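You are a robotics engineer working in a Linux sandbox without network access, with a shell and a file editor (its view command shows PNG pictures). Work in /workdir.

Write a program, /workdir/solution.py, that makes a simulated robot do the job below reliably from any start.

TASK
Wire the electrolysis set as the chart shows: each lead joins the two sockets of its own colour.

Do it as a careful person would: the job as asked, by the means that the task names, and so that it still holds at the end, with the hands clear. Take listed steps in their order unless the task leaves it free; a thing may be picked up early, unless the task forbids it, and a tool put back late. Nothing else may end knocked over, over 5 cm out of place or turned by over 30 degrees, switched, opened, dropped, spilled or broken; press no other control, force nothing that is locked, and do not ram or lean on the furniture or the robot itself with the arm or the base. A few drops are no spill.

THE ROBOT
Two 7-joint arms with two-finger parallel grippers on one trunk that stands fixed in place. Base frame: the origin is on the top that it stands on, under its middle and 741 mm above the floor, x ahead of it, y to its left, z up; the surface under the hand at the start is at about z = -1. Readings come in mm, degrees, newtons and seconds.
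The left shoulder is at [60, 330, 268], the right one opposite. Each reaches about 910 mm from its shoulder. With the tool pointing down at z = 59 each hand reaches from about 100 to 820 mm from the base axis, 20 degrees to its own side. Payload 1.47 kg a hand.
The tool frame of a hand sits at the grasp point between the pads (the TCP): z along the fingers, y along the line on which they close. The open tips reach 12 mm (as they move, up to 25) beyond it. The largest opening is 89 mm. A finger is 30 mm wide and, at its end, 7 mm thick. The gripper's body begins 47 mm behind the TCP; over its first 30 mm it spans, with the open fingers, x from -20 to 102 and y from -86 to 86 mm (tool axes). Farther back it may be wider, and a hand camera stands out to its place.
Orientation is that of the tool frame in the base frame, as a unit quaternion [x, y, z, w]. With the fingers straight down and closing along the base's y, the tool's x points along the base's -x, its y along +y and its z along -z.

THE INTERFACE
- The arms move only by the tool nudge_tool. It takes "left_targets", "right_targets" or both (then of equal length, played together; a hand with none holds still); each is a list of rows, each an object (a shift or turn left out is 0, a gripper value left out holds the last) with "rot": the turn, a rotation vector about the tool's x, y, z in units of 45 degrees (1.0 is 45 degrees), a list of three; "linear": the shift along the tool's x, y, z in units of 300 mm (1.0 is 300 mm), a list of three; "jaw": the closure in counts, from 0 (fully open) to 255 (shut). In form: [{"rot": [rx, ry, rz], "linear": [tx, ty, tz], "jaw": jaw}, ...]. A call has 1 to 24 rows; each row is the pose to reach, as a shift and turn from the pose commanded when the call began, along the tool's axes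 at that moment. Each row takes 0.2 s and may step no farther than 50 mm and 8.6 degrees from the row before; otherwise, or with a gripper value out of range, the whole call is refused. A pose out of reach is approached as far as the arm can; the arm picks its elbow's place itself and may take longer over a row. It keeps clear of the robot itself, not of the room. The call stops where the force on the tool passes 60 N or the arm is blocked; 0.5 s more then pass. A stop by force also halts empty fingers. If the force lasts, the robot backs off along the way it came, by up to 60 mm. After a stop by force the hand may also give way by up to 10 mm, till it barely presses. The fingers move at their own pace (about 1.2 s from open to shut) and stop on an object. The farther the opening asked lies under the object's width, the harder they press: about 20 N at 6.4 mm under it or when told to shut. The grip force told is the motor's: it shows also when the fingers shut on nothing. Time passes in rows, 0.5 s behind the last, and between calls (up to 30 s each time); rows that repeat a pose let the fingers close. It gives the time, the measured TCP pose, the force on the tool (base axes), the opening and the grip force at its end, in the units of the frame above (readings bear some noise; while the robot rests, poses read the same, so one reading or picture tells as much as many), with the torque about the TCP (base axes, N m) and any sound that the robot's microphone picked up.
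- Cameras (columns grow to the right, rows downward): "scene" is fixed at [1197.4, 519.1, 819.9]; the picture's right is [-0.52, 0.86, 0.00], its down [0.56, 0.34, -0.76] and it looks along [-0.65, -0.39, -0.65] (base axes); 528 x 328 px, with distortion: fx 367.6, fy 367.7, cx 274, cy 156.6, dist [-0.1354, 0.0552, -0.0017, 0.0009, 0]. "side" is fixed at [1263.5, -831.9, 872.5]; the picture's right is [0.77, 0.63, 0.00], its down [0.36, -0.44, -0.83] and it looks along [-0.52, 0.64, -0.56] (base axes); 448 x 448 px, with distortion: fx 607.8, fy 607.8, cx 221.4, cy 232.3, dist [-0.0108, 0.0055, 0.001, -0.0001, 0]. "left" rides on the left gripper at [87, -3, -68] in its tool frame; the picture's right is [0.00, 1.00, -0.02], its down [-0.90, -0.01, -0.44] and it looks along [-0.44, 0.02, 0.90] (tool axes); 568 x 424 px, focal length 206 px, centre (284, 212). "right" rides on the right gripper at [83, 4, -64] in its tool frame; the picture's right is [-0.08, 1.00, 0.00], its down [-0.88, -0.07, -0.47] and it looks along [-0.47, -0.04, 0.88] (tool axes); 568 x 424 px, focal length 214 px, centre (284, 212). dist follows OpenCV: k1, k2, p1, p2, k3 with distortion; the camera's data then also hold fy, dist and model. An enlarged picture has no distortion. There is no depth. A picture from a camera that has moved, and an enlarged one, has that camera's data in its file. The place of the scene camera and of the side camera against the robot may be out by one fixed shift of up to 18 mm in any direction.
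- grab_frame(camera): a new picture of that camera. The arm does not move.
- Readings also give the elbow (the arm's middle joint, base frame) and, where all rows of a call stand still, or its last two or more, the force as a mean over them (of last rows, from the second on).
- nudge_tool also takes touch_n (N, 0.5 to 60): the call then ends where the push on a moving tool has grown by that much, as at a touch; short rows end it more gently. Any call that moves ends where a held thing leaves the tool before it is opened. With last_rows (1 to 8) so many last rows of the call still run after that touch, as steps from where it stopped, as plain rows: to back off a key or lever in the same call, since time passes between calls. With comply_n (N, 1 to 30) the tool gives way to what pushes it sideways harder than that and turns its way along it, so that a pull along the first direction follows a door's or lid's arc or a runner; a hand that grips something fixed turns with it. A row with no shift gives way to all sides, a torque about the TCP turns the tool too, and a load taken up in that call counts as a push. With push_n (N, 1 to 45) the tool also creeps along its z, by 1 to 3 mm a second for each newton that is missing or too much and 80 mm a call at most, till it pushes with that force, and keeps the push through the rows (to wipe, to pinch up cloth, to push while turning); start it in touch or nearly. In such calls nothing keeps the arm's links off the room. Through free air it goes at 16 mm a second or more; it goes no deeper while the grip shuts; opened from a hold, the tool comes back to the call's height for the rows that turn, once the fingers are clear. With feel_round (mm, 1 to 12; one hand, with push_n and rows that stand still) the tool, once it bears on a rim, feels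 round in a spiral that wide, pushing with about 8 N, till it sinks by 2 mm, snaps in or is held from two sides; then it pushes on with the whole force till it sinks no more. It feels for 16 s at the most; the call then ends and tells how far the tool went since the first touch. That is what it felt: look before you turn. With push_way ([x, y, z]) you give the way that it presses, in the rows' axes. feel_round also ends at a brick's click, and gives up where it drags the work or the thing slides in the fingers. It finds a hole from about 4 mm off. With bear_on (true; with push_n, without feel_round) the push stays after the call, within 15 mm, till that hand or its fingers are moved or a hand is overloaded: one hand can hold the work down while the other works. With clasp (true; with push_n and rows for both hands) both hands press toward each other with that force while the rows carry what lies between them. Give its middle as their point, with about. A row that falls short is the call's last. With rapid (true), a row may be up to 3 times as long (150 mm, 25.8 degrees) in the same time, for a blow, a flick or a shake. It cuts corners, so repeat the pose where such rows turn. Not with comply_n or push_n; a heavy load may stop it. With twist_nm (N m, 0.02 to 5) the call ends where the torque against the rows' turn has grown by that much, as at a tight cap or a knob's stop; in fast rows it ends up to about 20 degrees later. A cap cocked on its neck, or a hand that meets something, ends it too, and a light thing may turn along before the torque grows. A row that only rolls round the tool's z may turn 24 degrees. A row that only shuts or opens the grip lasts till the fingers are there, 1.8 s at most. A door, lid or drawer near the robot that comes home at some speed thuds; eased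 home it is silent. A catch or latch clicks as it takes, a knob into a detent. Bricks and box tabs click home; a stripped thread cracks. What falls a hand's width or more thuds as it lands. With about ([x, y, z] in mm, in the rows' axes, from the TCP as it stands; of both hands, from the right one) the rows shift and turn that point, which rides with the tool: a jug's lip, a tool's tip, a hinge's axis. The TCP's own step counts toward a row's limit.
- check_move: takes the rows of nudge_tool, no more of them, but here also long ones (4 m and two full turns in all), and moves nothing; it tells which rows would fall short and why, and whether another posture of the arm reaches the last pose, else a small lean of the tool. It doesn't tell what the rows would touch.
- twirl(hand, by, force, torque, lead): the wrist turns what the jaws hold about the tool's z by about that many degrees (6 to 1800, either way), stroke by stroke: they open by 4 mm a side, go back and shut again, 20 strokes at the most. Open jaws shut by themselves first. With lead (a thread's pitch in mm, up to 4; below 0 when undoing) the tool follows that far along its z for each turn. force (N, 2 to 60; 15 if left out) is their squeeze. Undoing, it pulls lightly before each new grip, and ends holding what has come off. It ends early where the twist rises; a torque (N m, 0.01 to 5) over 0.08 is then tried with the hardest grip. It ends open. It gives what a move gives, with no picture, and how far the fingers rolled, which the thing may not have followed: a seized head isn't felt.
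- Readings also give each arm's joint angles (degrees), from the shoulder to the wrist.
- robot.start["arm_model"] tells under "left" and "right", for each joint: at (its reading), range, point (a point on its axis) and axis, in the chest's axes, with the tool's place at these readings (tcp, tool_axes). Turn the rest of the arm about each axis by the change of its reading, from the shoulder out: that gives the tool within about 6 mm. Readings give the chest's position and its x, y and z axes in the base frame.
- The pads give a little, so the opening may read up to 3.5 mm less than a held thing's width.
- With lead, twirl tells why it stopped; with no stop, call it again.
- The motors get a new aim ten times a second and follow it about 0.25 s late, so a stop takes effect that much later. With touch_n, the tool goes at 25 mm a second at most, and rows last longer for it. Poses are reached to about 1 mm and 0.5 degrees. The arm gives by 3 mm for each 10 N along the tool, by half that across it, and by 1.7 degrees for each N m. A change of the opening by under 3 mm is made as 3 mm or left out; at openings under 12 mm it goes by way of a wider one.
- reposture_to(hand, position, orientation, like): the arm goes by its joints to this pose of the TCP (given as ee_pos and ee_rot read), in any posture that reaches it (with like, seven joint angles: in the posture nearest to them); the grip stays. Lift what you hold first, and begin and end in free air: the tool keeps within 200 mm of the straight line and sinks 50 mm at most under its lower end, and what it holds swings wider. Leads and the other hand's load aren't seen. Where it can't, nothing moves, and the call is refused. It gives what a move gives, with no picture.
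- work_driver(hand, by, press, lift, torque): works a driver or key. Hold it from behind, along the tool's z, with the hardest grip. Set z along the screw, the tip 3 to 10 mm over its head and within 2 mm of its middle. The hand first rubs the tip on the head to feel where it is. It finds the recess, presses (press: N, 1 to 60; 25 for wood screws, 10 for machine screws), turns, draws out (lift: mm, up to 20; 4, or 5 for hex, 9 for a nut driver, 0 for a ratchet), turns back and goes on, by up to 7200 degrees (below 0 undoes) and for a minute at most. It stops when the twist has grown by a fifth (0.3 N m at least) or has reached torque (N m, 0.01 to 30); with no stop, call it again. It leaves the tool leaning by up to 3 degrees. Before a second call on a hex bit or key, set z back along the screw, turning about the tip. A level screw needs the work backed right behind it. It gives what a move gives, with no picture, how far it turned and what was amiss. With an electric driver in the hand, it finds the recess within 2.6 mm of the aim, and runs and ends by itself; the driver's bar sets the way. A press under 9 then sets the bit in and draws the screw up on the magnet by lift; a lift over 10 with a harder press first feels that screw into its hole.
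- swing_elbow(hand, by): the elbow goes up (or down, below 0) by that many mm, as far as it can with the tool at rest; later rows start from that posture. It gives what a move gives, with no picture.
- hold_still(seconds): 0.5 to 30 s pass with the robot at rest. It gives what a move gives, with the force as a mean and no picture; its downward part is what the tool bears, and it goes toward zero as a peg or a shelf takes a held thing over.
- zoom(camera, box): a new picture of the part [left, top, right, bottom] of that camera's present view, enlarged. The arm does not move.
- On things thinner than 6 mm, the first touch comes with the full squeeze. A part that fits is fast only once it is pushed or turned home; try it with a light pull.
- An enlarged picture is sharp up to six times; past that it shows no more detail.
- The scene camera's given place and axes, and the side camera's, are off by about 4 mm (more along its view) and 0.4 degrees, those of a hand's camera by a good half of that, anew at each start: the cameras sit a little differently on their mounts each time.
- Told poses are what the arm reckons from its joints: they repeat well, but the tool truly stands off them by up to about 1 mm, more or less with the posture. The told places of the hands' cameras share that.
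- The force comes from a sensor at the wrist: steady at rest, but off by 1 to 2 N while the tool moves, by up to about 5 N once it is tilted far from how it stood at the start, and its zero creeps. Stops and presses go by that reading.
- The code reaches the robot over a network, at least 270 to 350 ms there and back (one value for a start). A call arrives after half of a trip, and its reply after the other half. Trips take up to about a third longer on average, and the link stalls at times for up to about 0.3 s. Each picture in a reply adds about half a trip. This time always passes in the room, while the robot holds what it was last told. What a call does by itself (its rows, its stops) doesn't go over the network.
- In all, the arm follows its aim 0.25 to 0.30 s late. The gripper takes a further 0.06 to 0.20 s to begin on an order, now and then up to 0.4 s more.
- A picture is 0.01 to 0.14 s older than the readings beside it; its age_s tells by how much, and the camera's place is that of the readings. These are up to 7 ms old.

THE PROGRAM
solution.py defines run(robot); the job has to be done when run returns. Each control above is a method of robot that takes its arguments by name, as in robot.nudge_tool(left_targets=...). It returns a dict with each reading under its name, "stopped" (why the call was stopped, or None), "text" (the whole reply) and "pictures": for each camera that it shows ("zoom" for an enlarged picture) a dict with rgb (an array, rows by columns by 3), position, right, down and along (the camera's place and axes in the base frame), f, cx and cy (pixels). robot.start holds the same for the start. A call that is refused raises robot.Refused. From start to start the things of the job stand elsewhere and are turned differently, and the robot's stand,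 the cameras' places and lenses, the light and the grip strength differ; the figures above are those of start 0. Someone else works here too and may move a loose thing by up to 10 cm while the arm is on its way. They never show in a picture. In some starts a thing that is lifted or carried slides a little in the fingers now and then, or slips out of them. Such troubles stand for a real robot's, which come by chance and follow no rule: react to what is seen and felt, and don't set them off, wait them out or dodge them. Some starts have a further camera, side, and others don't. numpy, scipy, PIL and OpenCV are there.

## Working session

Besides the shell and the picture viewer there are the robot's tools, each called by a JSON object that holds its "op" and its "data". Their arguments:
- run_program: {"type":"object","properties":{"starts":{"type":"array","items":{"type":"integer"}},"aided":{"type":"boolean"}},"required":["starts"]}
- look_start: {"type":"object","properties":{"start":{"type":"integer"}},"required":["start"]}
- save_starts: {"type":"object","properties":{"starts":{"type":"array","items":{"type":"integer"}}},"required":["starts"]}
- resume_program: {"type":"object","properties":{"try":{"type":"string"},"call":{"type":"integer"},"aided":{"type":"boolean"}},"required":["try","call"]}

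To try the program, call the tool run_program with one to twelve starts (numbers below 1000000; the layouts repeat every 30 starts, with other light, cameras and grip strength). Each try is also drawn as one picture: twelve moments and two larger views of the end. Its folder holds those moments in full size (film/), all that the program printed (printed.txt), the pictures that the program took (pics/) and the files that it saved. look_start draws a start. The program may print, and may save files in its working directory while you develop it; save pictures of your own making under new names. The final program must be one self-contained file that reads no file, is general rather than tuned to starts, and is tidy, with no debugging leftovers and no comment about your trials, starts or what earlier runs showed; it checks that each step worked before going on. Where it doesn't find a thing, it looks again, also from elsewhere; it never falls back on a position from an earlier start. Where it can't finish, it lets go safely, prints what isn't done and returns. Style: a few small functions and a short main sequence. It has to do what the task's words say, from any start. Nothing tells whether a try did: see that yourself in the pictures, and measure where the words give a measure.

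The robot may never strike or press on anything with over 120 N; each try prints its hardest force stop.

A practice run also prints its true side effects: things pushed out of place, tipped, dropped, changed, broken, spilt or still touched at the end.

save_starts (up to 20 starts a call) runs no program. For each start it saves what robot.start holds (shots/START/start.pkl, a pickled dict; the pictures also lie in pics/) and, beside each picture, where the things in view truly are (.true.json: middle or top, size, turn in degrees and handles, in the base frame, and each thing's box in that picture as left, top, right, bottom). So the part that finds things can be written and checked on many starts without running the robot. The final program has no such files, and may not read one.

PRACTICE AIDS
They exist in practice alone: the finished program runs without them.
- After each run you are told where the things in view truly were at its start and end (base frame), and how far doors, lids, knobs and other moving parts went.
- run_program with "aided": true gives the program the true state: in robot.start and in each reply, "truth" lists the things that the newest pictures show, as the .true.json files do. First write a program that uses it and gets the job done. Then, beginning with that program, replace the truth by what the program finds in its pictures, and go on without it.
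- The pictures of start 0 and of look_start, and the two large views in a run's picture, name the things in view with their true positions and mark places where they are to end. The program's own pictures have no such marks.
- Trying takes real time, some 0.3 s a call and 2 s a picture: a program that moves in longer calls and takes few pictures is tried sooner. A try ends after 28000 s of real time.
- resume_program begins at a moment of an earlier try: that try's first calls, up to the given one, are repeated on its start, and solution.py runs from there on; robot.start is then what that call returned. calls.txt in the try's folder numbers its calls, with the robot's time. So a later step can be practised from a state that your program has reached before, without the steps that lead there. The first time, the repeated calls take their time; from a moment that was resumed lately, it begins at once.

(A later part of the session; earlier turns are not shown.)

```bash
cd /workdir && cat src/d_work.py | head -420
```

```text
class Plug:
    """A plug on the table: clutter is what lies in the fingers' way, curl the side that its cable bends to."""

    def __init__(self, bench, lead, score, place, direction):
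        self.place, self.direction = place, direction
        ahead, aside = ((bench.points - place) @ heading(direction + turn) for turn in (0, -90))
        fingers = (np.abs(ahead + 8) < 17) & (np.abs(np.abs(aside) - 15) < 4.5)
        cable = (lead > 0.5) & (apart(bench.points, place) < 220) & (bench.inside > 0)
        around = np.mean(bench.room[apart(bench.points, place) < 45] > 0)
        self.score = score - max(0, 0.5 - around) - 0.2 * (bench.clearance(place, np.inf) < 0)
        self.clutter = np.mean(bench.room[fingers] == 0) + max(0, 0.75 - self.score)
        self.curl = np.clip(8 * np.arctan2(aside[cable].sum(), np.abs(ahead[cable].sum())), -1, 1)


def loose_lead(bench, colour):
    """The map of a lead outside the row of devices, and its plugs there; the surest first."""
    clearance = bench.clearance(bench.points, 85 if colour == "black" else 38)
    lead = bench.lead(colour) * (clearance > 0)
    on_table = ndimage.distance_transform_edt(bench.inside == 0) * CELL < 25
    found = spot_plugs(lead, bench.points, CELL, on_table & (clearance > 6))
    found = [plug for plug in found if all(apart(plug[1], s.at(12)) > 25 for s in bench.pair(colour, True))]
    plugs = sorted((Plug(bench, lead, *plug) for plug in found[:6]), key=lambda plug: -plug.score)
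    count = len(bench.pair(colour, False))
    return lead, [p for rank, p in enumerate(plugs) if p.score > (0.45 if rank < count else plugs[0].score - 0.1)]


def wrist_yaw(hand, place, yaw):
    """The nearest yaw that the wrist can take at this place."""
    middle = np.degrees(np.arctan2(*(place - hand.shoulder)[1::-1])) + 8 * (hand.side - 1)
    return middle + np.clip(wrap(yaw - middle), -160, 160)


def hover(bench, hand, place, yaw, width):
    bench.make_room(hand, place)
    above = pose([*place[:2], bench.table + 125], wrist_yaw(hand, place, yaw))
    hand.go(shifted(hand.aim, max(0, above[2] - hand.aim[2]) * UP), shifted(above, 35 * UP), above, width=width)


def touch_down(hand, place, yaw):
    """Lowers the fingers till they touch and holds them just above that; gives how high above the table it was."""
    station = pose([*place[:2], hand.table + FINGER_END], wrist_yaw(hand, place, yaw))
    above = shifted(station, 60 * UP) if hand.aim[2] > station[2] + 60 else shifted(hand.aim, 15 * UP)
    hand.go(above, shifted(station, 20 * UP))
    hand.move(shifted(station, -6 * UP), step=2.5, touch_n=3)
    gap = max(hand.pose[2] - station[2], -0.5)
    hand.move(shifted(station, (gap + 1) * UP))
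    return gap


def let_go(hand, width):
    hand.grip(width)
    hand.move(shifted(hand.aim, 30 * UP), step=10)


def look_down(hand, place):
    """Close maps of the leads round a place on the table, and their points."""
    points = patch(place, 85, 85, 0.5)
    rgb = hand.look(place, 2.6).sample(points)
    ground = ground_light(rgb, 0.5)
    return {colour: lead_map(rgb, colour, ground) for colour in PIN}, points


def find_grasp(hand, colour, near):
    """Where and at which yaw to grip the plug that lies near this place, and where leads lie round it."""
    leads, points = look_down(hand, near)
    found = spot_plugs(leads[colour], points, 0.5, apart(points, near) < 15)
    if not found:
        raise Trouble(f"the {colour} plug was not in its place")
    log('fine', *found[0])
    _, middle, direction = max(found, key=lambda plug: plug[0] - 0.02 * apart(plug[1], near))
    leads[colour] *= np.abs((points - middle) @ heading(direction + 90)) > 10.5
    return middle - 10.5 * heading(direction), direction + 180, points[np.max(list(leads.values()), 0) > 0.7]


def landings(bench, place, yaw, things):
    """Distances along yaw from a grasp at which the fingers may come down between these things; the best first."""
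    along, aside = (things - place) @ heading(yaw), np.abs((things - place) @ heading(yaw + 90))

    def cost(way):
        pushed_on = (aside < 7) & (along > way) & (along < -15)
        return np.sum((aside < 18.5) & (np.abs(along - way) < 20)) + 5 * np.sum(pushed_on) + abs(way)

    ways = [way for way in range(-52, 57, 4) if abs(way) > 20 and bench.clearance(place + way * heading(yaw)) > 52]
    sweeps = sorted((min(group, key=cost) for _, group in itertools.groupby(ways, np.sign)), key=cost)
    covered = np.sum((aside < 5) & (np.abs(along) < 17)) > 60
    return [0] * (not covered) + sweeps + [0]


def sweep(hand, colour, place, yaw):
    """Slides the open fingers along the table to a grasp, and follows the plug if that shifts it."""
    for _ in range(3):
        hand.move(pose([*place[:2], hand.aim[2]], hand.aim[3]), step=4, touch_n=6)
        try:
            shift = (find_grasp(hand, colour, place - 8 * heading(yaw))[0] - place) @ heading(yaw)
        except Trouble:
            log('NOTE lost')
            return
        log('NOTE shift', round(shift))
        if -5 < shift < 1.5:
            return
        place = place + (shift + 2) * heading(yaw)


def pick(bench, hand, colour, plug):
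    """Takes a plug by its body, the pin pointing away from the hand's camera. What is in the way is swept aside."""
    hover(bench, hand, plug.place, plug.direction + 180, 22)
    place, yaw, things = find_grasp(hand, colour, plug.place)
    for landing in landings(bench, place, yaw, things):
        gap = touch_down(hand, place + landing * heading(yaw), yaw)
        if landing or gap > 5.5: log('NOTE land', landing, round(gap))
        if gap < 5.5:
            break
    if landing:
        sweep(hand, colour, place, yaw)
    hand.grip(0)
    if hand.width > 15.5:
        hand.grip(22)
        hand.move(shifted(hand.aim, 3.5 * UP))
        hand.grip(0)
    log('pinch', hand.name, hand.pose, 'gap', gap, 'width', hand.width)
    if not 11.5 < hand.width < 15.5:
        let_go(hand, 34)
        raise Trouble(f"the {colour} plug could not be gripped")


def carry(bench, hand, goal):
    """Lifts what the hand holds and takes it to the goal, giving way if its cable catches on something."""
    bench.make_room(hand, goal)
    start = hand.aim.copy()
    if not hand.move(shifted(start, max(0, hand.table + 65 - start[2]) * UP), goal, step=22, touch_n=3):
        back = start - hand.aim
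        hand.move(hand.aim + back * 25 / max(25, np.linalg.norm(back[:3])))
        raise Trouble("a lead caught on something or slipped out of the fingers")


def fly_over(bench, hand, socket, waiting, curl):
    """Lifts a free lead clear of the others and lowers it so that its far plug lies ready for the second socket."""
    second = next(s for s in bench.pair(socket.colour, False) if s is not socket)
    overhang, toward = 40 * heading(socket.yaw), np.sign(curl + 0.3 * np.sign(second.place[1] - socket.place[1]))
    allowed = slack(bench, socket.colour) & (apart(bench.points, socket.place) < 275)
    allowed &= apart(bench.points - overhang, hand.shoulder) < HIGH_REACH
    handy = np.any([h.reaches(bench.points + overhang) for h in bench.hands if serves(bench, h, second)], 0)
    merit = allowed * (3 + 0.3 * handy + np.minimum((bench.points[..., 1] - waiting[1]) * toward, 150) / 300)
    spot = bench.free_spot([], socket.at(140, 230 * toward), 50, merit)
    log('tail', spot[:2].round(), curl)
    carry(bench, hand, hand.within(pose([*hand.aim[:2], hand.table + HANG], hand.aim[3]), HIGH_REACH))
    bench.make_room(hand, min(spot, waiting, key=lambda place: place[1] * hand.side))
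    hand.go(hand.within(pose(spot - overhang + HANG * UP, socket.yaw), HIGH_REACH), step=18)
    hand.go(shifted(hand.aim, -60 * UP), waiting, step=18)


def lay_down(bench, hand, spot, yaw):
    """Sets down what the hand holds, at this spot or as far toward it as it gets."""
    try:
        carry(bench, hand, pose(spot + 70 * UP, yaw))
    finally:
        hand.move(pose([*hand.aim[:2], hand.table + FINGER_END + 3], hand.aim[3]), step=8, touch_n=4)
        let_go(hand, 89 if bench.clearance(hand.aim[:3]) > 80 else 34)


def pinned(bench, colour):
    """Whether both ends of a lead run toward the board and are not seen to meet: its bend lies under it."""
    parts = ndimage.label(ndimage.binary_dilation(bench.lead(colour) > 0.5, iterations=3))[0]
    ends = {parts.flat[apart(bench.points, plug.place).argmin()] for plug in loose_lead(bench, colour)[1][:2]
            if bench.clearance(plug.place - 190 * heading(plug.direction)) < 42}
    return len(ends) == 2


def hold_board(bench, hand, near):
    """Presses the shut fingers against the board's front edge, as close to this place as the hand can work."""
    socket = min(bench.sockets[1:-1], key=lambda s: (not hand.reaches(s.at(60)), apart(s.place, near)))
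    station, out = pose([*socket.at(60)[:2], bench.table + FINGER_END + 1.5], socket.yaw), heading(socket.yaw)
    hand.go(shifted(station, 130 * UP), shifted(station, 20 * UP), width=0)
    hand.move(station, step=4, touch_n=3)
    if not hand.move(shifted(hand.aim, -32 * out), step=2, touch_n=4):
        hand.move(shifted(hand.aim, -20 * out), step=5)


def peel(bench, colour, plug, most):
    """Pulls a lead from under the board, first forward and then sideways; True once it is slack."""
    hand = min(bench.hands, key=lambda h: apart(plug.place, h.shoulder))
    holder = bench.other(hand)
    pick(bench, hand, colour, plug)
    start, rest = shifted(hand.aim, 18 * UP), hand.force
    try:
        hold_board(bench, holder, plug.place)
        for step in range(17):
            goal = hand.within(shifted(start, 22 * step * heading((5 + 4 * step) * hand.side)), REACH)
            hand.move(goal, goal, step=5)
            pull = np.linalg.norm(hand.force - rest)
            log('NOTE', round(pull))
            if step > 4 and pull < 3.5 or pull > most:
                break
        return pull < 3.5 and hand.width > 11.5
    finally:
        holder.move(shifted(holder.pose, 12 * heading(holder.aim[3])), step=8)
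        bench.withdraw([holder])
        near = 0.7 * hand.aim[:3] + 0.3 * plug.place
        lay_down(bench, hand, bench.free_spot([hand], near, 25, slack(bench, colour)), hand.aim[3])


def side_views(hand, viewer):
    """Pictures of the held plug at three heights, in its hand's tool frame."""
    views = []
    for lift in (0, 12, 12):
        if lift:
            hand.move(shifted(hand.aim, lift * (UP + 0.4 * heading(hand.aim[3]))))
        views.append(viewer.look(hand.pose[:3] + axes(hand.pose).apply([-15, 0, 15]), 6).in_tool_frame(hand.pose))
        views[-1].eye -= finger_shift(views[-1], hand.width)
    return views


def inspect(hand, viewer, colour):
    """The held plug's tip in the tool frame and its pitch. A cable that hangs on the pin is tipped off."""
    rest, aside = hand.aim.copy(), np.array([0, viewer.side, 0])
    spot = rest[:3] + 190 * heading(rest[3] + 90 * viewer.side) + 10 * UP
    while not viewer.reaches(spot + 45 * aside) and apart(spot, rest[:3]) < 400:
        spot += 10 * heading(rest[3] + 90 * viewer.side)
    station = pose(spot, rest[3] + 90 * viewer.side, 20)
    viewer.go(shifted(station, 50 * aside + 90 * UP), station, width=70)
    score, shoulder, pitch, covered = fit_held_plug(side_views(hand, viewer), colour)
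    if covered > 1.5 and score > 2.4:
        log('NOTE covered', covered)
        hand.go(pose(hand.aim[:3] + 15 * heading(rest[3]), rest[3], -55), rest)
        score, shoulder, pitch, covered = fit_held_plug(side_views(hand, viewer), colour)
    log('held', covered, score, shoulder, pitch)
    if not (score > 2.4 and -30 < shoulder[0] < -17.8 and shoulder[2] < 26 and -14 <= pitch <= 6):
        raise Trouble(f"the {colour} plug sat badly in the fingers")
    return shoulder - PIN[colour] * heading(pitch)[[0, 2, 1]], max(-pitch, -3)


def back_up(bench, hand, socket):
    """Sets the shut fingers against the back of the socket's device, so that it cannot slide."""
    on_unit, out = 2 <= bench.sockets.index(socket) <= 5, heading(socket.yaw)
    depth = DEVICE_DEPTH * socket.radius / DISC_RADIUS
    station = pose(socket.at(-depth - 21, -6 * hand.side, 14 if on_unit else 5), socket.yaw - 90 * hand.side, -35)
    station[:3] -= axes(station).apply([0, 0, FINGER_END])
    turning = pose(socket.at(20, 250 * hand.side, 190), station[3] + 30 * hand.side)
    hand.go(shifted(hand.aim, [0, 50 * hand.side, 90]), turning, shifted(station, 140 * UP + 25 * out),
            shifted(station, 35 * UP), width=0)
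    if not hand.move(station, step=5, touch_n=4):
        log('landed', (hand.pose - station)[2])
        if hand.pose[2] > station[2] + 10:
            raise Trouble("there was no room behind a device")
    if hand.move(shifted(hand.aim, 16 * out), step=1, touch_n=1.8):
        raise Trouble("a device was not in its place")
    log('backed', (hand.pose - station)[:3] @ out, (hand.pose - station)[2], hand.force)


def line_up(hand, socket, tip, pitch, offset):
    """Brings the pin before the hole; gives the pose in which its tip is at the hole's mouth."""
    mouth, out = pose(socket.at(0, *offset), socket.yaw, pitch), heading(socket.yaw)
    mouth[:3] -= axes(mouth).apply(tip)
    hand.go(shifted(mouth, 12 * out), step=15)
    if hand.width < 11.5:
        raise Trouble("a lead slipped out of the fingers")
    view = hand.look(socket.at(15), 3)
    hole, clarity = spot_hole(view, socket.place, socket.yaw)
    moved = (at_height(view.eye, hole, socket.place[2]) - socket.place) * (clarity > 0.17)
    log('hole', moved[[2, 1, 0]], clarity)
    socket.place, mouth = socket.place + moved, shifted(mouth, moved)
    hand.move(hand.aim + 0.8 * (shifted(mouth, out) - hand.pose), step=5)
    return mouth


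def push(hand, holder, socket, mouth):
    """Pushes in short steps till the plug snaps in or will not go on; gives the depth that it got to.

    The arms give under load, so the holder's aim is advanced to keep it in its place."""
    out, stand, rest = heading(socket.yaw), holder.pose.copy(), hand.force
    for _ in range(40):
        force, off, given = hand.force - rest, mouth - hand.pose, stand - holder.pose
        depth = (off - given)[:3] @ out
        log('push', force @ out, depth, off[:3] @ heading(socket.yaw + 90), off[2], force, holder.force, given[0], hand.width, hand.snapped)
        entered, tipping = depth > ENTERED[socket.colour], abs(off[2]) > 4.5
        if hand.snapped or tipping or force @ out > (44 if entered else 11) or depth > PIN[socket.colour] + 2.5:
            break
        aside = 0.6 * off[:3] if force @ out < 1 else 0.15 * force
        goal = shifted(hand.aim, np.clip(aside - aside @ out * out, -1, 1) - (4 if entered else 2.5) * out)
        goal[3:] += 0.7 * off[3:]
        counter = {holder: [holder.aim + 0.85 * given]} if force @ out < 26 else {}
        if not travel({hand: [goal, goal], **counter}, step=2.2):
            break
        holder.read(hand.reply)
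    back = (stand - holder.pose)[:3] @ out * out
    travel({h: [shifted(h.pose, back)] for h in (hand, holder)}, step=6)
    log('eased', hand.force - rest, (mouth - hand.pose)[:3] @ heading(socket.yaw + 90), (mouth - hand.pose)[2], holder.force)
    return depth


def enter(hand, holder, socket, tip, pitch):
    """Pushes the pin in till it snaps or holds against a light pull, trying round the aim if it meets the rim."""
    out = heading(socket.yaw)
    for offset in ((0, 0), (0, -1.4), (0, 1.4), (1.3, 0), (-1.3, 0)):
        mouth = line_up(hand, socket, tip, pitch, offset)
        depth = push(hand, holder, socket, mouth)
        if hand.snapped or not hand.move(shifted(hand.aim, (depth + 5) * out), step=1.5, touch_n=2.5):
            return mouth
        if depth > ENTERED[socket.colour]:
            break
    raise Trouble(f"the {socket.colour} plug did not find its hole")


def press_home(hand, holder, socket, mouth):
    """Pushes from behind on a plug that slides in the fingers before it is home."""
    out = heading(socket.yaw)
    hand.grip(20)
    hand.move(shifted(hand.aim, ((mouth - hand.pose)[:3] @ out + 27 - PIN[socket.colour]) * out), step=8)
    hand.grip(0)
    log('NOTE boot', hand.width)
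    if hand.width > 5:
        push(hand, holder, socket, shifted(hand.pose, (PIN[socket.colour] - 7) * out))


def plug_in(bench, hand, socket, curl):
    holder = bench.other(hand)
    waiting = pose(socket.at(100, 0, 45), socket.yaw, 10)
    if bench.pair(socket.colour, True):
        carry(bench, hand, waiting)
    else:
        fly_over(bench, hand, socket, waiting, curl)
    try:
        tip, pitch = inspect(hand, holder, socket.colour)
        back_up(bench, holder, socket)
        hand.snapped = False
        mouth = enter(hand, holder, socket, tip, pitch)
        if not hand.snapped:
            press_home(hand, holder, socket, mouth)
        socket.wired, socket.home = hand.snapped or hand.width > 5, hand.snapped
        let_go(hand, 22)
    finally:
        travel({hand: [waiting], holder: [shifted(holder.aim, -5 * heading(socket.yaw))]}, step=25)
        if not socket.wired:
            bench.withdraw([holder])


def slack(bench, colour, length=270):
    """The places before the board to which a lead can be taken, held this far from its wired end."""
    allowed = (bench.clearance(bench.points, np.inf) > 95) & (bench.inside > 35)
    for socket in bench.pair(colour, True):
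        allowed &= apart(bench.points, socket.place) < length
    return allowed


def cable_run(bench, colour, lead, plugs):
    """For each cell, about how much cable lies between it and the lead's other end than the one that is wanted."""
    if plugs:
        return 260 - 1.3 * apart(bench.points, plugs[0].place - 50 * heading(plugs[0].direction))
    for socket in bench.pair(colour, True):
        way = 45 + way_along(ndimage.maximum_filter(lead, 7) > 0.4, apart(bench.points, socket.at(30)) < 20)
        return np.clip(way, apart(bench.points, socket.place), 260)
    return 260 - np.minimum(bench.inside, bench.clearance(bench.points)) / 2


def cable_grasp(bench, colour, lead, plugs):
    """A free stretch of cable near a lead's loose plug: its place, direction and distance from the wired end."""
    cable = (ndimage.gaussian_filter(lead, 1) > 0.35) & (bench.clearance(bench.points) > 60) & (bench.inside > 0)
    parts = ndimage.label(cable, np.ones((3, 3)))[0]
    sizes = np.bincount(parts.ravel(), (cable & (bench.inside > 20)).ravel())
    cable &= (sizes[parts] >= 0.3 * sizes.max()) & np.any([hand.reaches(bench.points) for hand in bench.hands], 0)
    for plug in plugs:
        cable &= apart(bench.points, plug.place) > 42
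    if not cable.any():
        raise Trouble(f"the {colour} lead was not found")
    others = (bench.room == 0) & (ndimage.maximum_filter(lead, 5) < 0.3)
    merit = -ndimage.uniform_filter(800.0 * (bench.room == 0) + 2000 * others, int(40 / CELL))
    way = cable_run(bench, colour, lead, plugs)
    best = np.where(cable, merit + 2 * way, -np.inf).argmax()
    place = bench.points.reshape(-1, 3)[best]
    near = bench.points[cable & (apart(bench.points, place) < 18)]
    direction = np.linalg.svd(near - near.mean(0))[2][0]
    return place, np.degrees(np.arctan(direction[1] / (direction[0] + 1e-9))), way.flat[best]


def draw_out(bench, colour, lead, plugs):
    """Draws a lead into the open by its cable, where no plug of it can be taken."""
    place, yaw, length = cable_grasp(bench, colour, lead, plugs)
    middle = np.mean([place] + [socket.place for socket in bench.pair(colour, True)], 0)
    hand = min(bench.hands, key=lambda h: (not h.reaches(place), apart(middle, h.shoulder)))
    spot = bench.free_spot([hand], place, 75, slack(bench, colour, length - 10) & (apart(bench.points, place) > 80))
    log('DRAW', colour, hand.name, place, yaw, length, spot)
    hover(bench, hand, place, yaw, 26)
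    leads, points = look_down(hand, place)
    place = points.reshape(-1, 3)[np.argmax(ndimage.gaussian_filter(leads[colour], 3) - apart(points, place) / 35)]
    gap = touch_down(hand, place, yaw)
    hand.grip(0)
    log('pinch', hand.name, hand.pose, 'gap', gap, 'width', hand.width)
    if hand.width < 1:
        let_go(hand, 34)
        raise Trouble(f"the {colour} cable could not be gripped")
    lay_down(bench, hand, spot, hand.aim[3])


def serves(bench, hand, socket):
    """Whether this hand can push a plug into the socket while the other one holds the device."""
    return (bench.sockets.index(socket) - 3.5) * hand.side > -2 and hand.reaches(socket.at(140, -15 * hand.side))


def choose(bench, plugs, sockets):
    """The best (plug, hand, socket), or None."""
    def cost(option):
        plug, hand, socket = option
        way = apart(plug.place, socket.place) / 500 - (plug.place[1] + socket.place[1]) * hand.side / 1000
        onward = sum(np.sign(other.place[1] - socket.place[1]) for other in sockets)
        return 3 * (not serves(bench, hand, socket)) + 5 * plug.clutter + way - 0.6 * onward * plug.curl

    options = [(plug, hand, socket) for plug, hand, socket in itertools.product(plugs, bench.hands, sockets)
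               if hand.reaches(plug.place - [10, 0, 0]) and bench.clearance(plug.place) > 50]
    return min(options, key=cost, default=None)


def advance(bench, colour, missed):
    """One step of work on a lead: a plug goes into a socket, or to where the right hand for that reaches it."""
    lead, plugs = loose_lead(bench, colour)
    for p in plugs: log('plug', colour, p.score, p.place, p.direction, 'clutter', p.clutter)
    untried = [plug for plug in plugs if all(apart(plug.place, place) > 10 for place in missed)]
    choice = choose(bench, untried, bench.pair(colour, False))
    if choice is None:
```

```bash
cd /workdir && sed -n 420,600p src/d_work.py; cat src/debug.py; cat mp.py | head -40
```

```text
    if choice is None:
        missed.clear()
        return draw_out(bench, colour, lead, plugs)
    plug, hand, socket = choice
    direct = serves(bench, hand, socket)
    log('PLAN', colour, hand.name, bench.sockets.index(socket), plug.place, direct)
    if direct:
        bench.measure(hand, socket)
    missed.append(plug.place)
    pick(bench, hand, colour, plug)
    missed.clear()
    try:
        if direct:
            plug_in(bench, hand, socket, plug.curl)
    finally:
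        if 2 < hand.width < 17:
            hands = [hand] if direct else bench.hands
            lay_down(bench, hand, bench.free_spot(hands, socket.at(130), 40, slack(bench, colour)), socket.yaw)


def attempt(step, *things):
    """What a step gives, or True if it gives nothing; False if it did not work out."""
    try:
        return step(*things) in (None, True)
    except Trouble as trouble:
        log('TROUBLE', trouble)
        return False


def get_ready(bench):
    """Calibrates the hands and finds the sockets, from other places if need be."""
    travel({hand: [pose([480, 300 * hand.side, 300], hand.aim[3])] for hand in bench.hands})
    for dx, dy in LOOKOUTS:
        if attempt(bench.survey, (dx, dy)) and attempt(bench.calibrate, np.array([600, 3 * dy, 0])):
            if any(attempt(bench.find_sockets, x) for x in (590, 630, 555)):
                return
    raise Trouble("the table or the sockets were not found")


def release(bench, colour):
    """Frees a lead that the board stands on, by its outer and its inner plug in turn."""
    for end, most in zip((max, min, max, min), (23, 28, 34, 40)):
        plugs = loose_lead(bench, colour)[1][:2]
        if plugs: log('PLAN', colour, 'free', 9, end(plugs, key=lambda plug: plug.place[0]).place, True)
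        free = plugs and attempt(peel, bench, colour, end(plugs, key=lambda plug: plug.place[0]), most)
        bench.survey()
        attempt(bench.find_sockets, 590)
        if free:
            return


def wire(bench, colour):
    """Works on a lead till both its plugs are in; after a mishap the table is looked at from elsewhere."""
    missed, mishaps = [], 0
    for _ in range(STEPS):
        if not bench.pair(colour, False) or DB['t'] > LIMIT:
            return
        worked = attempt(bench.survey, LOOKOUTS[mishaps % len(LOOKOUTS)]) and attempt(advance, bench, colour, missed)
        mishaps = 0 if worked else mishaps + 1


def plugged(bench, socket):
    """From 0 to 1: how much of a plug's back end the survey's pictures show before this socket."""
    points = grid(socket.place, heading(socket.yaw), heading(socket.yaw + 90), np.arange(22, 34), np.arange(-17, 18))
    seen = [lead_map(view.sample(points), socket.colour, 0.8 * np.median(view.rgb)).mean(0) for view in bench.views]
    return ndimage.uniform_filter1d(seen, 4).max()


def review(bench):
    """Marks a socket as not wired where none of several surveys shows its plug."""
    doubted = [socket for socket in bench.sockets if socket.wired]
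    for lookout in LOOKOUTS:
        bench.survey(lookout)
        log('NOTE plugged', *[round(float(plugged(bench, s)), 1) for s in bench.sockets])
        doubted = [socket for socket in doubted if plugged(bench, socket) < 0.5]
        if not doubted:
            return
    for socket in doubted:
        socket.wired = socket.home = False


def run(robot):
    bench = Bench(robot)
    try:
        get_ready(bench)
        for colour in PIN:
            if pinned(bench, colour):
                release(bench, colour)
        for _ in range(2):
            if not all(socket.wired for socket in bench.sockets):
                for colour in PIN:
                    wire(bench, colour)
                review(bench)
    except (Trouble, robot.Refused) as trouble:
        print("Stopped:", trouble)
        bench.withdraw(bench.hands)
    undone = [colour for colour in PIN if sum(socket.home for socket in bench.pair(colour, True)) < 2]
    print("Not plugged home at both ends: " + ", ".join(undone) if undone else "All four leads are plugged in.")



import pickle, builtins
np.set_printoptions(precision=1, suppress=True, linewidth=200)
DB = dict(views=[], truth=[], t=0)
def log(*a):
    with open('log.txt', 'a') as f: builtins.print('%5.0f' % DB['t'], *[round(float(v), 2) if isinstance(v, (float, np.floating)) else v for v in a], file=f)
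_look, _arrive = Hand.look, Hand.arrive
def look(self, at, times):
    import sys
    v = _look(self, at, times); tag = sys._getframe(1).f_code.co_name
    d = dict(tag=tag, hand=self.name, f=v.f, cx=v.centre[0], cy=v.centre[1], eye=v.eye.copy(), frame=v.frame.copy(), at=np.array(at), pose=self.pose.copy(), width=self.width, cast=self.cast, t=DB['t'],
             poses={h.name: h.pose.copy() for h in DB['hands']}, truth=DB['truth'], png=cv2.imencode('.png', (v.rgb * self.cast).round().astype(np.uint8))[1])
    with open('views.pkl', 'ab') as f: pickle.dump(d, f)
    DB['n'] = DB.get('n', -1) + 1
    log('view', DB['n'], tag, self.name)
    return v
def arrive(self, reply, aim):
    _arrive(self, reply, aim); DB['t'] = reply['time_s']; DB['truth'] = reply.get('truth', DB['truth'])
    text = reply['text']; st = reply['stopped'] or ''
    if 'heard' in text and 'snap' not in text: log('  >>', text[text.index('heard'):][:40])
    if st and ('changed' not in st or self.pose[2] > 52 and 1 < self.width < 20 and self.pose[0] > 520): log('  >>', self.name, self.pose.round(), st[:110])
    if f"{self.name} hand out of reach" in text: log('  >>', self.pose.round(), 'aim', aim.round(), text[text.index(f"{self.name} hand out of reach"):][:130].split('\n')[0])
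_init = Hand.__init__
def init(self, *a):
    _init(self, *a); DB.setdefault('hands', []).append(self)
Hand.look, Hand.arrive, Hand.__init__ = look, arrive, init
_read = Hand.read
def read(self, reply):
    _read(self, reply); self.q, self.el = np.array(reply[self.name + '_joint angles']), np.array(reply[self.name + '_elbow'])
    with open('joints.txt', 'a') as f: builtins.print(self.side, reply['time_s'], *self.pose.round(1), *self.q, *self.el, *self.force, self.width, file=f)
Hand.read = read
DB['snap'] = lambda hand: hand.robot.zoom(camera='scene', box=[120, 60, 400, 270])
# mp.py COLS run:t,t,...[:y0,y1]  survey maps at the given times
from dev import *
import sys
ims=[]
for a in sys.argv[2:]:
    run,sel,*ys=a.split(':'); W=[d for d in views(run) if d['tag']=='survey']; ts=np.array([d['t'] for d in W[::2]])
    y0,y1=map(int,ys[0].split(',')) if ys else (-600,480)
    pts=patch(np.array([610,(y0+y1)/2,2]),200,(y1-y0)/2,1.25)
    for t in sel.split(','):
        k=np.abs(ts-int(t)).argmin()
        m=[V(d).sample(pts) for d in W[2*k:2*k+2]]; m=[x/np.nanmedian(x)*170 for x in m]
        im=u8(np.where(np.isnan(m[1])|(np.isfinite(m[0])&(pts[...,1:2]>-30)),*m))[...,::-1].copy()
        cv2.putText(im,f"{run[9:]} t{ts[k]:.0f}",(5,310),0,1,(0,255,255),2); ims.append(im)
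c=int(sys.argv[1])
while len(ims)%c: ims.append(0*ims[0])
im=np.vstack([np.hstack(ims[k:k+c]) for k in range(0,len(ims),c)]); f=min(1,1500/im.shape[1])
cv2.imwrite('v/g.jpg',cv2.resize(im,None,fx=f,fy=f,interpolation=cv2.INTER_AREA))
```

```bash
cd /workdir && cat src/b_vision.py
```

```text
def grid(origin, across, along, us, vs):
    """Points origin + u * across + v * along, one row for each u."""
    return origin + np.multiply.outer(us, across)[:, None] + np.multiply.outer(vs, along)[None]


def steepest(profiles, places):
    """Where each profile (a row) rises most steeply, and how steep it is there."""
    slope = ndimage.gaussian_filter1d(np.nan_to_num(np.gradient(profiles, axis=-1)), 3, axis=-1)
    return places[slope.argmax(-1)], slope.max(-1)


def meeting_point(starts, ways):
    across = [np.eye(3) - np.outer(w, w) / (w @ w) for w in ways]
    return np.linalg.solve(sum(across), sum(a @ s for a, s in zip(across, starts)))


def eye_from_pads(view, width):
    """The camera's true place in the tool frame, from where it sees the far corners of the open pads."""
    corners, ways = [], []
    span, edge = np.arange(-14, 14, 0.1), np.arange(3, 16, 0.5)
    ahead = heading(180)
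    for y in (-width / 2, width / 2):
        seen = corner = np.array([-PAD_FRONT, y, PAD_END])
        for inset in (8, 0):
            for out, other in ((UP, ahead), (ahead, UP)):
                light = view.sample(grid(seen, -other, out, edge + inset, span)).mean(-1)
                seen = seen + np.median(steepest(light, span)[0]) * out
        corners.append(corner)
        ways.append(seen - view.eye)
    return meeting_point(corners, ways)


def tint(rgb, colour):
    """How strongly each pixel shows this colour: about 0 for greys, over 0.3 on a lead or socket."""
    r, g, b = np.moveaxis(rgb, -1, 0)
    lead = {"red": r - g - np.abs(g - b), "yellow": np.minimum(r, g) - b, "blue": b - np.maximum(r, g)}[colour]
    return np.nan_to_num(lead / (rgb.max(-1) + 15))


def peaks(score, window, least):
    """Indices of the local maxima, the highest first."""
    found = np.argwhere((score == ndimage.maximum_filter(score, window)) & (score > least))
    return sorted(map(tuple, found), key=lambda at: -score[at])


def spokes(yaw, count):
    """Unit vectors round a circle on an upright face that looks along yaw."""
    turn = np.linspace(0, 2 * np.pi, count, endpoint=False)[:, None]
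    return np.cos(turn) * heading(yaw + 90) + np.sin(turn) * UP


def disc_image(view, colour):
    """High on a socket's disc, and lower on its light rim."""
    return -np.log(view.rgb.mean(-1) + 20) if colour == "black" else tint(view.rgb, colour)


def spot_sockets(view, colour, near, yaw, depth, width):
    """(score, place) of each upright disc of this colour, in a level area round near; the best first."""
    points = grid(near, heading(yaw), heading(yaw + 90), np.arange(-depth, depth), np.arange(-width, width))
    image, drops = disc_image(view, colour), []
    for way in spokes(yaw, 16):
        values = [view.sample(points + radius * way, image) for radius in (6.5, 8.5, 11.5, 12.3, 13.1, 14)]
        drops.append(np.nan_to_num(np.min(values[:2], 0) - np.min(values[2:], 0)))
    score = ndimage.gaussian_filter(np.sort(drops, 0)[1:8].mean(0), 0.7)
    found = []
    for at in peaks(score, 21, 0.05):
        disc = np.nanmedian(view.sample(points[at] + 7.5 * spokes(yaw, 16)[None])[0], 0)
        if colour == max(PIN, key=lambda c: 0.15 if c == "black" else tint(disc, c)):
            found.append((score[at], points[at]))
    return found


def fit_socket(views, places, yaw):
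    """A socket's centre, the way that it faces and its radius, from its rim in two pictures."""
    radii, eyes, rays = np.arange(8.5, 15, 0.05), [], []
    for view, place in zip(views, places):
        ways = spokes(yaw, 72)
        light = view.sample(place + ways[:, None] * radii[:, None], view.rgb.min(-1))
        rays += list(place + ways * steepest(light, radii)[0][:, None] - view.eye)
        eyes += [view.eye] * len(ways)
    eyes, rays = np.array(eyes), np.array(rays)

    def misses(guess):
        normal = heading(guess[3])
        hits = eyes + rays * ((guess[:3] - eyes) @ normal / (rays @ normal))[:, None]
        return np.linalg.norm(hits - guess[:3], axis=1) - guess[4]

    fit = least_squares(misses, [*np.mean(places, 0), yaw, 11.5], loss="cauchy", f_scale=0.15)
    return fit.x[:3], fit.x[3], fit.x[4], np.median(np.abs(fit.fun))


def lead_map(rgb, colour, ground):
    """From 0 to 1: how much each pixel looks like this lead; black is what is much darker than the ground."""
    if colour != "black":
        return np.clip((tint(rgb, colour) - 0.08) / 0.17, 0, 1)
    light, smooth = np.nan_to_num(rgb.max(-1)), ndimage.gaussian_filter(np.nan_to_num(rgb), (1, 1, 0))
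    grey = np.all([tint(smooth, other) < 0.17 for other in ("red", "yellow", "blue")], 0) & (light > 0)
    return np.clip((np.log((ground + 10) / (light + 10)) - 0.3) / 0.3, 0, 1) * grey


def ground_light(rgb, cell):
    """The brightness of a map of the table without the thin dark things on it."""
    return ndimage.grey_closing(ndimage.gaussian_filter(np.nan_to_num(rgb.max(-1)), 1 / cell), int(36 / cell))


def match(image, cell, shape, direction):
    """How well a shape fits at each cell of an image.

    A shape is a list of bands along the direction: (weight, from, to, least and most distance from the axis)."""
    ticks = np.arange(-round(44 / cell), round(44 / cell) + 1, dtype=np.float32) * cell
    offsets = grid(0, heading(0), heading(90), ticks, ticks)
    ahead, aside = offsets @ heading(direction), np.abs(offsets @ heading(direction + 90))
    pattern = 0
    for weight, back, front, inner, outer in shape:
        depth = np.minimum(np.minimum(ahead - back, front - ahead), np.minimum(aside - inner, outer - aside))
        inside = np.clip(depth / cell + 0.5, 0, 1)
        pattern = pattern + inside * (weight / inside.sum())
    return cv2.filter2D(image.astype(np.float32), -1, pattern, borderType=cv2.BORDER_CONSTANT)


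def spot_plugs(lead, points, cell, allowed):
    """(score, middle of the body, direction of the pin) of each plug in a lead's map; the best first."""
    shape = [(0.3, -13, 13, -1, 3), (0.55, -13, 13, 3, 7), (0.15, -30, -13, -1, 2.3),
             (-0.4, -13, 13, 7.5, 11), (-0.4, 13.5, 19, -1, 8), (-0.3, -26, -14, 5, 9)]
    directions = np.arange(-180, 180, 8 * cell)
    scores = np.array([match(lead, cell, shape, direction) for direction in directions])
    best, which = scores.max(0), scores.argmax(0)
    return [(best[at], points[at], directions[which[at]]) for at in peaks(best, int(19 / cell), 0.5) if allowed[at]]


def patch(middle, depth, width, cell):
    """A level grid of points round a middle."""
    return grid(middle, heading(0), heading(90), np.arange(-depth, depth, cell), np.arange(-width, width, cell))


def finger_shift(view, width):
    """How far the two screws on the nearer finger appear off their true place, seen from the side (tool frame)."""
    middle, ticks = np.array([0, np.sign(view.eye[1]) * (width / 2 + 8), SCREWS]), np.arange(-22, 22.1, 0.2)
    offsets = grid(0, heading(0), UP, ticks, ticks)
    light, near = np.nan_to_num(view.sample(middle + offsets).mean(-1)), np.linalg.norm(offsets, axis=-1) < 9
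    dark = np.clip(1 - light / (np.median(light[near]) + 0.1), 0, 1)
    distance = np.hypot(offsets[..., 0], np.abs(offsets[..., 2]) - 6.1)
    heads, plate = distance < 2.4, (distance > 3) & (distance < 5)
    score = cv2.filter2D(dark, -1, heads / heads.sum() - plate / plate.sum())
    return offsets[near][score[near].argmax()]


def fit_held_plug(views, colour):
    """How well a held plug fits, its shoulder, its pitch and how much of its pin has a cable lying on it.

    The views are from the side, in the tool frame. What lies behind the plug differs from one to the next,
    so the palest of them shows the plug alone."""
    cell, radius, pitches = 0.25, PIN_RADIUS[colour], np.arange(-24, 25)
    points = grid(0, heading(0), UP, np.arange(-64, 34, cell), np.arange(-4, 44, cell))
    images = np.nan_to_num([view.sample(points) for view in views])
    rgb = np.take_along_axis(images, images.min(-1, keepdims=True).argmax(0)[None], 0)[0]
    finger = (np.abs(points[..., 0]) < 16.5) & (points[..., 2] < FINGER_END + 2)
    leads = {c: np.where(finger, 0.3, lead_map(rgb, c, 5.5 * np.median(rgb[finger]))) for c in PIN}
    slope = np.abs(ndimage.gaussian_filter(np.log(rgb + 20), (1, 1, 0), (0, 1, 0))).max(-1) / cell
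    body = [(1.5, 0.3, 2, -1, 6), (-1, -2, -0.3, -1, 6), (0.7, 0.3, 3, 5, 6.3), (-0.7, 0.3, 3, 6.7, 8),
            (0.4, 38, 41, -1, 1.7), (-0.4, 38, 41, 2.5, 4)]
    pin = [(2, 3 - PIN[colour], -0.7, radius - 0.2, radius + 0.2)]
    scores = np.array([match(leads[colour], cell, body, p) + match(slope / (slope + 0.3), cell, pin, p) for p in pitches])
    scores *= (np.abs(points[..., 0] + 24) < 8.5) & (np.abs(points[..., 2] - 18) < 11)
    best, *at = np.unravel_index(scores.argmax(), scores.shape)
    shoulder, pitch = points[tuple(at)], pitches[best]
    behind, below = ((points - shoulder) @ heading(pitch + turn)[[0, 2, 1]] for turn in (0, 90))
    on_pin = (behind > 2 - PIN[colour]) & (behind < -1) & (np.abs(below + radius + 1.8) < 1.2)
    DB['rgb'] = rgb
    return scores.max(), shoulder, pitch, np.sum(np.max(list(leads.values()), 0)[on_pin] > 0.7) * cell ** 2 / 2.4


def spot_hole(view, place, yaw):
    """The middle of the thin bright ring round a socket's hole, and how clear that is."""
    ticks = np.arange(-10, 10.01, 0.1)
    points = grid(place, UP, heading(yaw + 90), ticks, ticks)
    light = np.log(np.nan_to_num(view.sample(points)).min(-1) + 20)
    thin = np.minimum(ndimage.white_tophat(ndimage.gaussian_filter(light, 1), 13), 0.25)
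    distance = np.linalg.norm(points - place, axis=-1)
    rings = [np.abs(distance - radius) < 0.2 for radius in np.arange(2.3, 4.8, 0.15)]
    score = np.max([cv2.filter2D(thin, -1, ring / ring.sum()) for ring in rings], 0) * (distance < 5)
    return points.reshape(-1, 3)[score.argmax()], score.max()


def inner_distance(mask):
    """How far each cell of a map lies inside the mask."""
    return ndimage.distance_transform_edt(np.pad(mask, 1))[1:-1, 1:-1] * CELL


def way_along(mask, start):
    """How far each cell of a map lies from the start cells, going through the mask; 0 where no way leads."""
    way = np.zeros(mask.shape)
    for step in range(1, 300):
        grown = cv2.dilate(start.astype(np.uint8), cv2.getStructuringElement(step % 2, (3, 3))).astype(bool) & mask
        way[grown & ~start], start = step * CELL, grown
    return way


def hull(mask):
    corners = cv2.convexHull(cv2.findNonZero(mask.astype(np.uint8)))
    return cv2.fillConvexPoly(np.zeros(mask.shape, np.uint8), corners, 1) > 0
```

```bash
cd /workdir && python3 sm.py -a 029_start54 | head -14; ls runs/029_start54 runs/029_start54/film; grep -n "tail" runs/029_start54/log.txt
```

```text
== 029_start54 26 steps
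60 bla l2 (526,216) gap0 w14 held(-24,20,0) P(11mm,7N,S) e(0.1,0.0)
152 bla r1 (585,-164) gap0 w13 held(-22,20,0) P(12mm,11N,S) e(2.2,0.6)
224 red l7 (561,128) [land 0 13 land 32 0 shift -5 shift -1] gap0 w14 held(-20,20,0) P(15mm,9N,S) e(0.0,0.5)
328 red l4 (579,111) gap1 w13 held(-22,20,0) P(15mm,9N,S) e(0.1,0.2)
404 blu r5 (576,-385) gap0 w13 held(-20,20,1) P(13mm,7N,S) e(0.2,0.5)
500 blu l6 (575,128) gap0 w13 [covered 2.63] held(-22,20,1) P(15mm,8N,S) e(-0.2,0.2)
584 yel r0 (676,-364) gap0 w13 held(-24,18,5) P(31mm,15N,S) e(0.1,-0.6)
688 DRAW yel r (714,-204) gap0 w3
717 DRAW yel r (716,-228) gap0 w3
748 DRAW yel r (716,-246) gap0 w3
778 DRAW yel r (718,-254) gap0 w3
807 DRAW yel r (716,-258) gap0 w3
838 DRAW yel r (718,-251) gap0 w3
runs/029_start54:
calls.txt
film
film.png
joints.txt
log.txt
pics
printed.txt
solution.py
views.pkl

runs/029_start54/film:
00_0s.png
01_41s.png
02_82s.png
03_151s.png
04_209s.png
05_298s.png
06_418s.png
07_584s.png
08_762s.png
09_942s.png
10_1106s.png
11_1266s.png
23:   82 tail [ 548. -104.] -1.0
84:  252 tail [589.  54.] -1.0
140:  426 tail [588.  62.] 1.0
198:  602 tail [551.  15.] 1.0
```

```bash
cd /workdir && python3 mp.py 2 029_start54:20,584,688,717,748,807; grep -n "DRAW\|pinch\|>>\|TROUB" runs/029_start54/log.txt | sed -n 7,30p
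```

```text
197:  602 pinch right [ 679.2 -355.    23.1   71.9    0.1   -0.1] gap 0.3 width 13.3
224:  688 DRAW yellow right [ 713.8 -203.8    3.6] -13.87 260.0 [ 663.8 -271.2   -3.4]
226:  702 pinch right [ 714.1 -204.7   22.9  -14.4    0.1   -0. ] gap 0.2 width 2.9
229:  717 DRAW yellow right [ 716.2 -227.5    3.6] -24.18 260.0 [ 662.5 -290.    -3.4]
231:  731 pinch right [ 714.  -230.7   22.7  -23.9    0.3   -0.1] gap 0.1 width 2.9
234:  748 DRAW yellow right [ 716.2 -246.2    3.6] -32.82 259.64 [ 658.8 -302.5   -3.4]
236:  762 pinch right [ 715.2 -247.7   22.2  -33.1   -0.2    0.1] gap 0.3 width 2.9
239:  778 DRAW yellow right [ 717.5 -253.8    3.6] -31.56 260.0 [ 660.  -310.    -3.4]
241:  792 pinch right [ 716.8 -254.1   22.7  -31.6    0.4    0.2] gap 0.4 width 2.9
244:  807 DRAW yellow right [ 716.2 -257.5    3.6] -32.13 260.0 [ 653.8 -307.5   -3.4]
246:  822 pinch right [ 716.4 -257.8   22.1  -32.2    0.1   -0. ] gap 0.0 width 2.9
249:  838 DRAW yellow right [ 717.5 -251.2    3.6] -29.98 260.0 [ 660.  -307.5   -3.4]
251:  852 pinch right [ 716.5 -251.1   23.1  -29.9   -0.1   -0.3] gap 0.3 width 2.9
254:  868 DRAW yellow right [ 717.5 -253.8    3.6] -30.35 260.0 [ 660.  -310.    -3.4]
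256:  882 pinch right [ 717.2 -254.    22.9  -30.7    0.2    0.2] gap 0.1 width 2.9
259:  899 DRAW yellow right [ 716.2 -257.5    3.6] -31.15 260.0 [ 653.8 -307.5   -3.4]
261:  913 pinch right [ 715.5 -257.4   22.   -31.2   -0.4    0.1] gap 0.3 width 2.9
264:  929 DRAW yellow right [ 717.5 -248.8    3.6] -28.94 260.0 [ 660.  -305.    -3.4]
266:  942 pinch right [ 717.4 -249.3   23.1  -29.    -0.     0.4] gap 0.3 width 2.9
272:  960 DRAW yellow right [ 717.5 -253.8    3.6] -30.4 260.0 [ 660.  -310.    -3.4]
274:  975 pinch right [ 717.  -254.    21.9  -30.7    0.1   -0. ] gap 0.1 width 2.3
277:  991 DRAW yellow right [ 716.2 -256.2    3.6] -30.86 259.98 [ 653.8 -306.2   -3.4]
279: 1005 pinch right [ 716.  -256.3   22.7  -30.9    0.1    0.2] gap 0.2 width 2.9
282: 1021 DRAW yellow right [ 717.5 -248.8    3.6] -29.66 260.0 [ 660.  -305.    -3.4]
```

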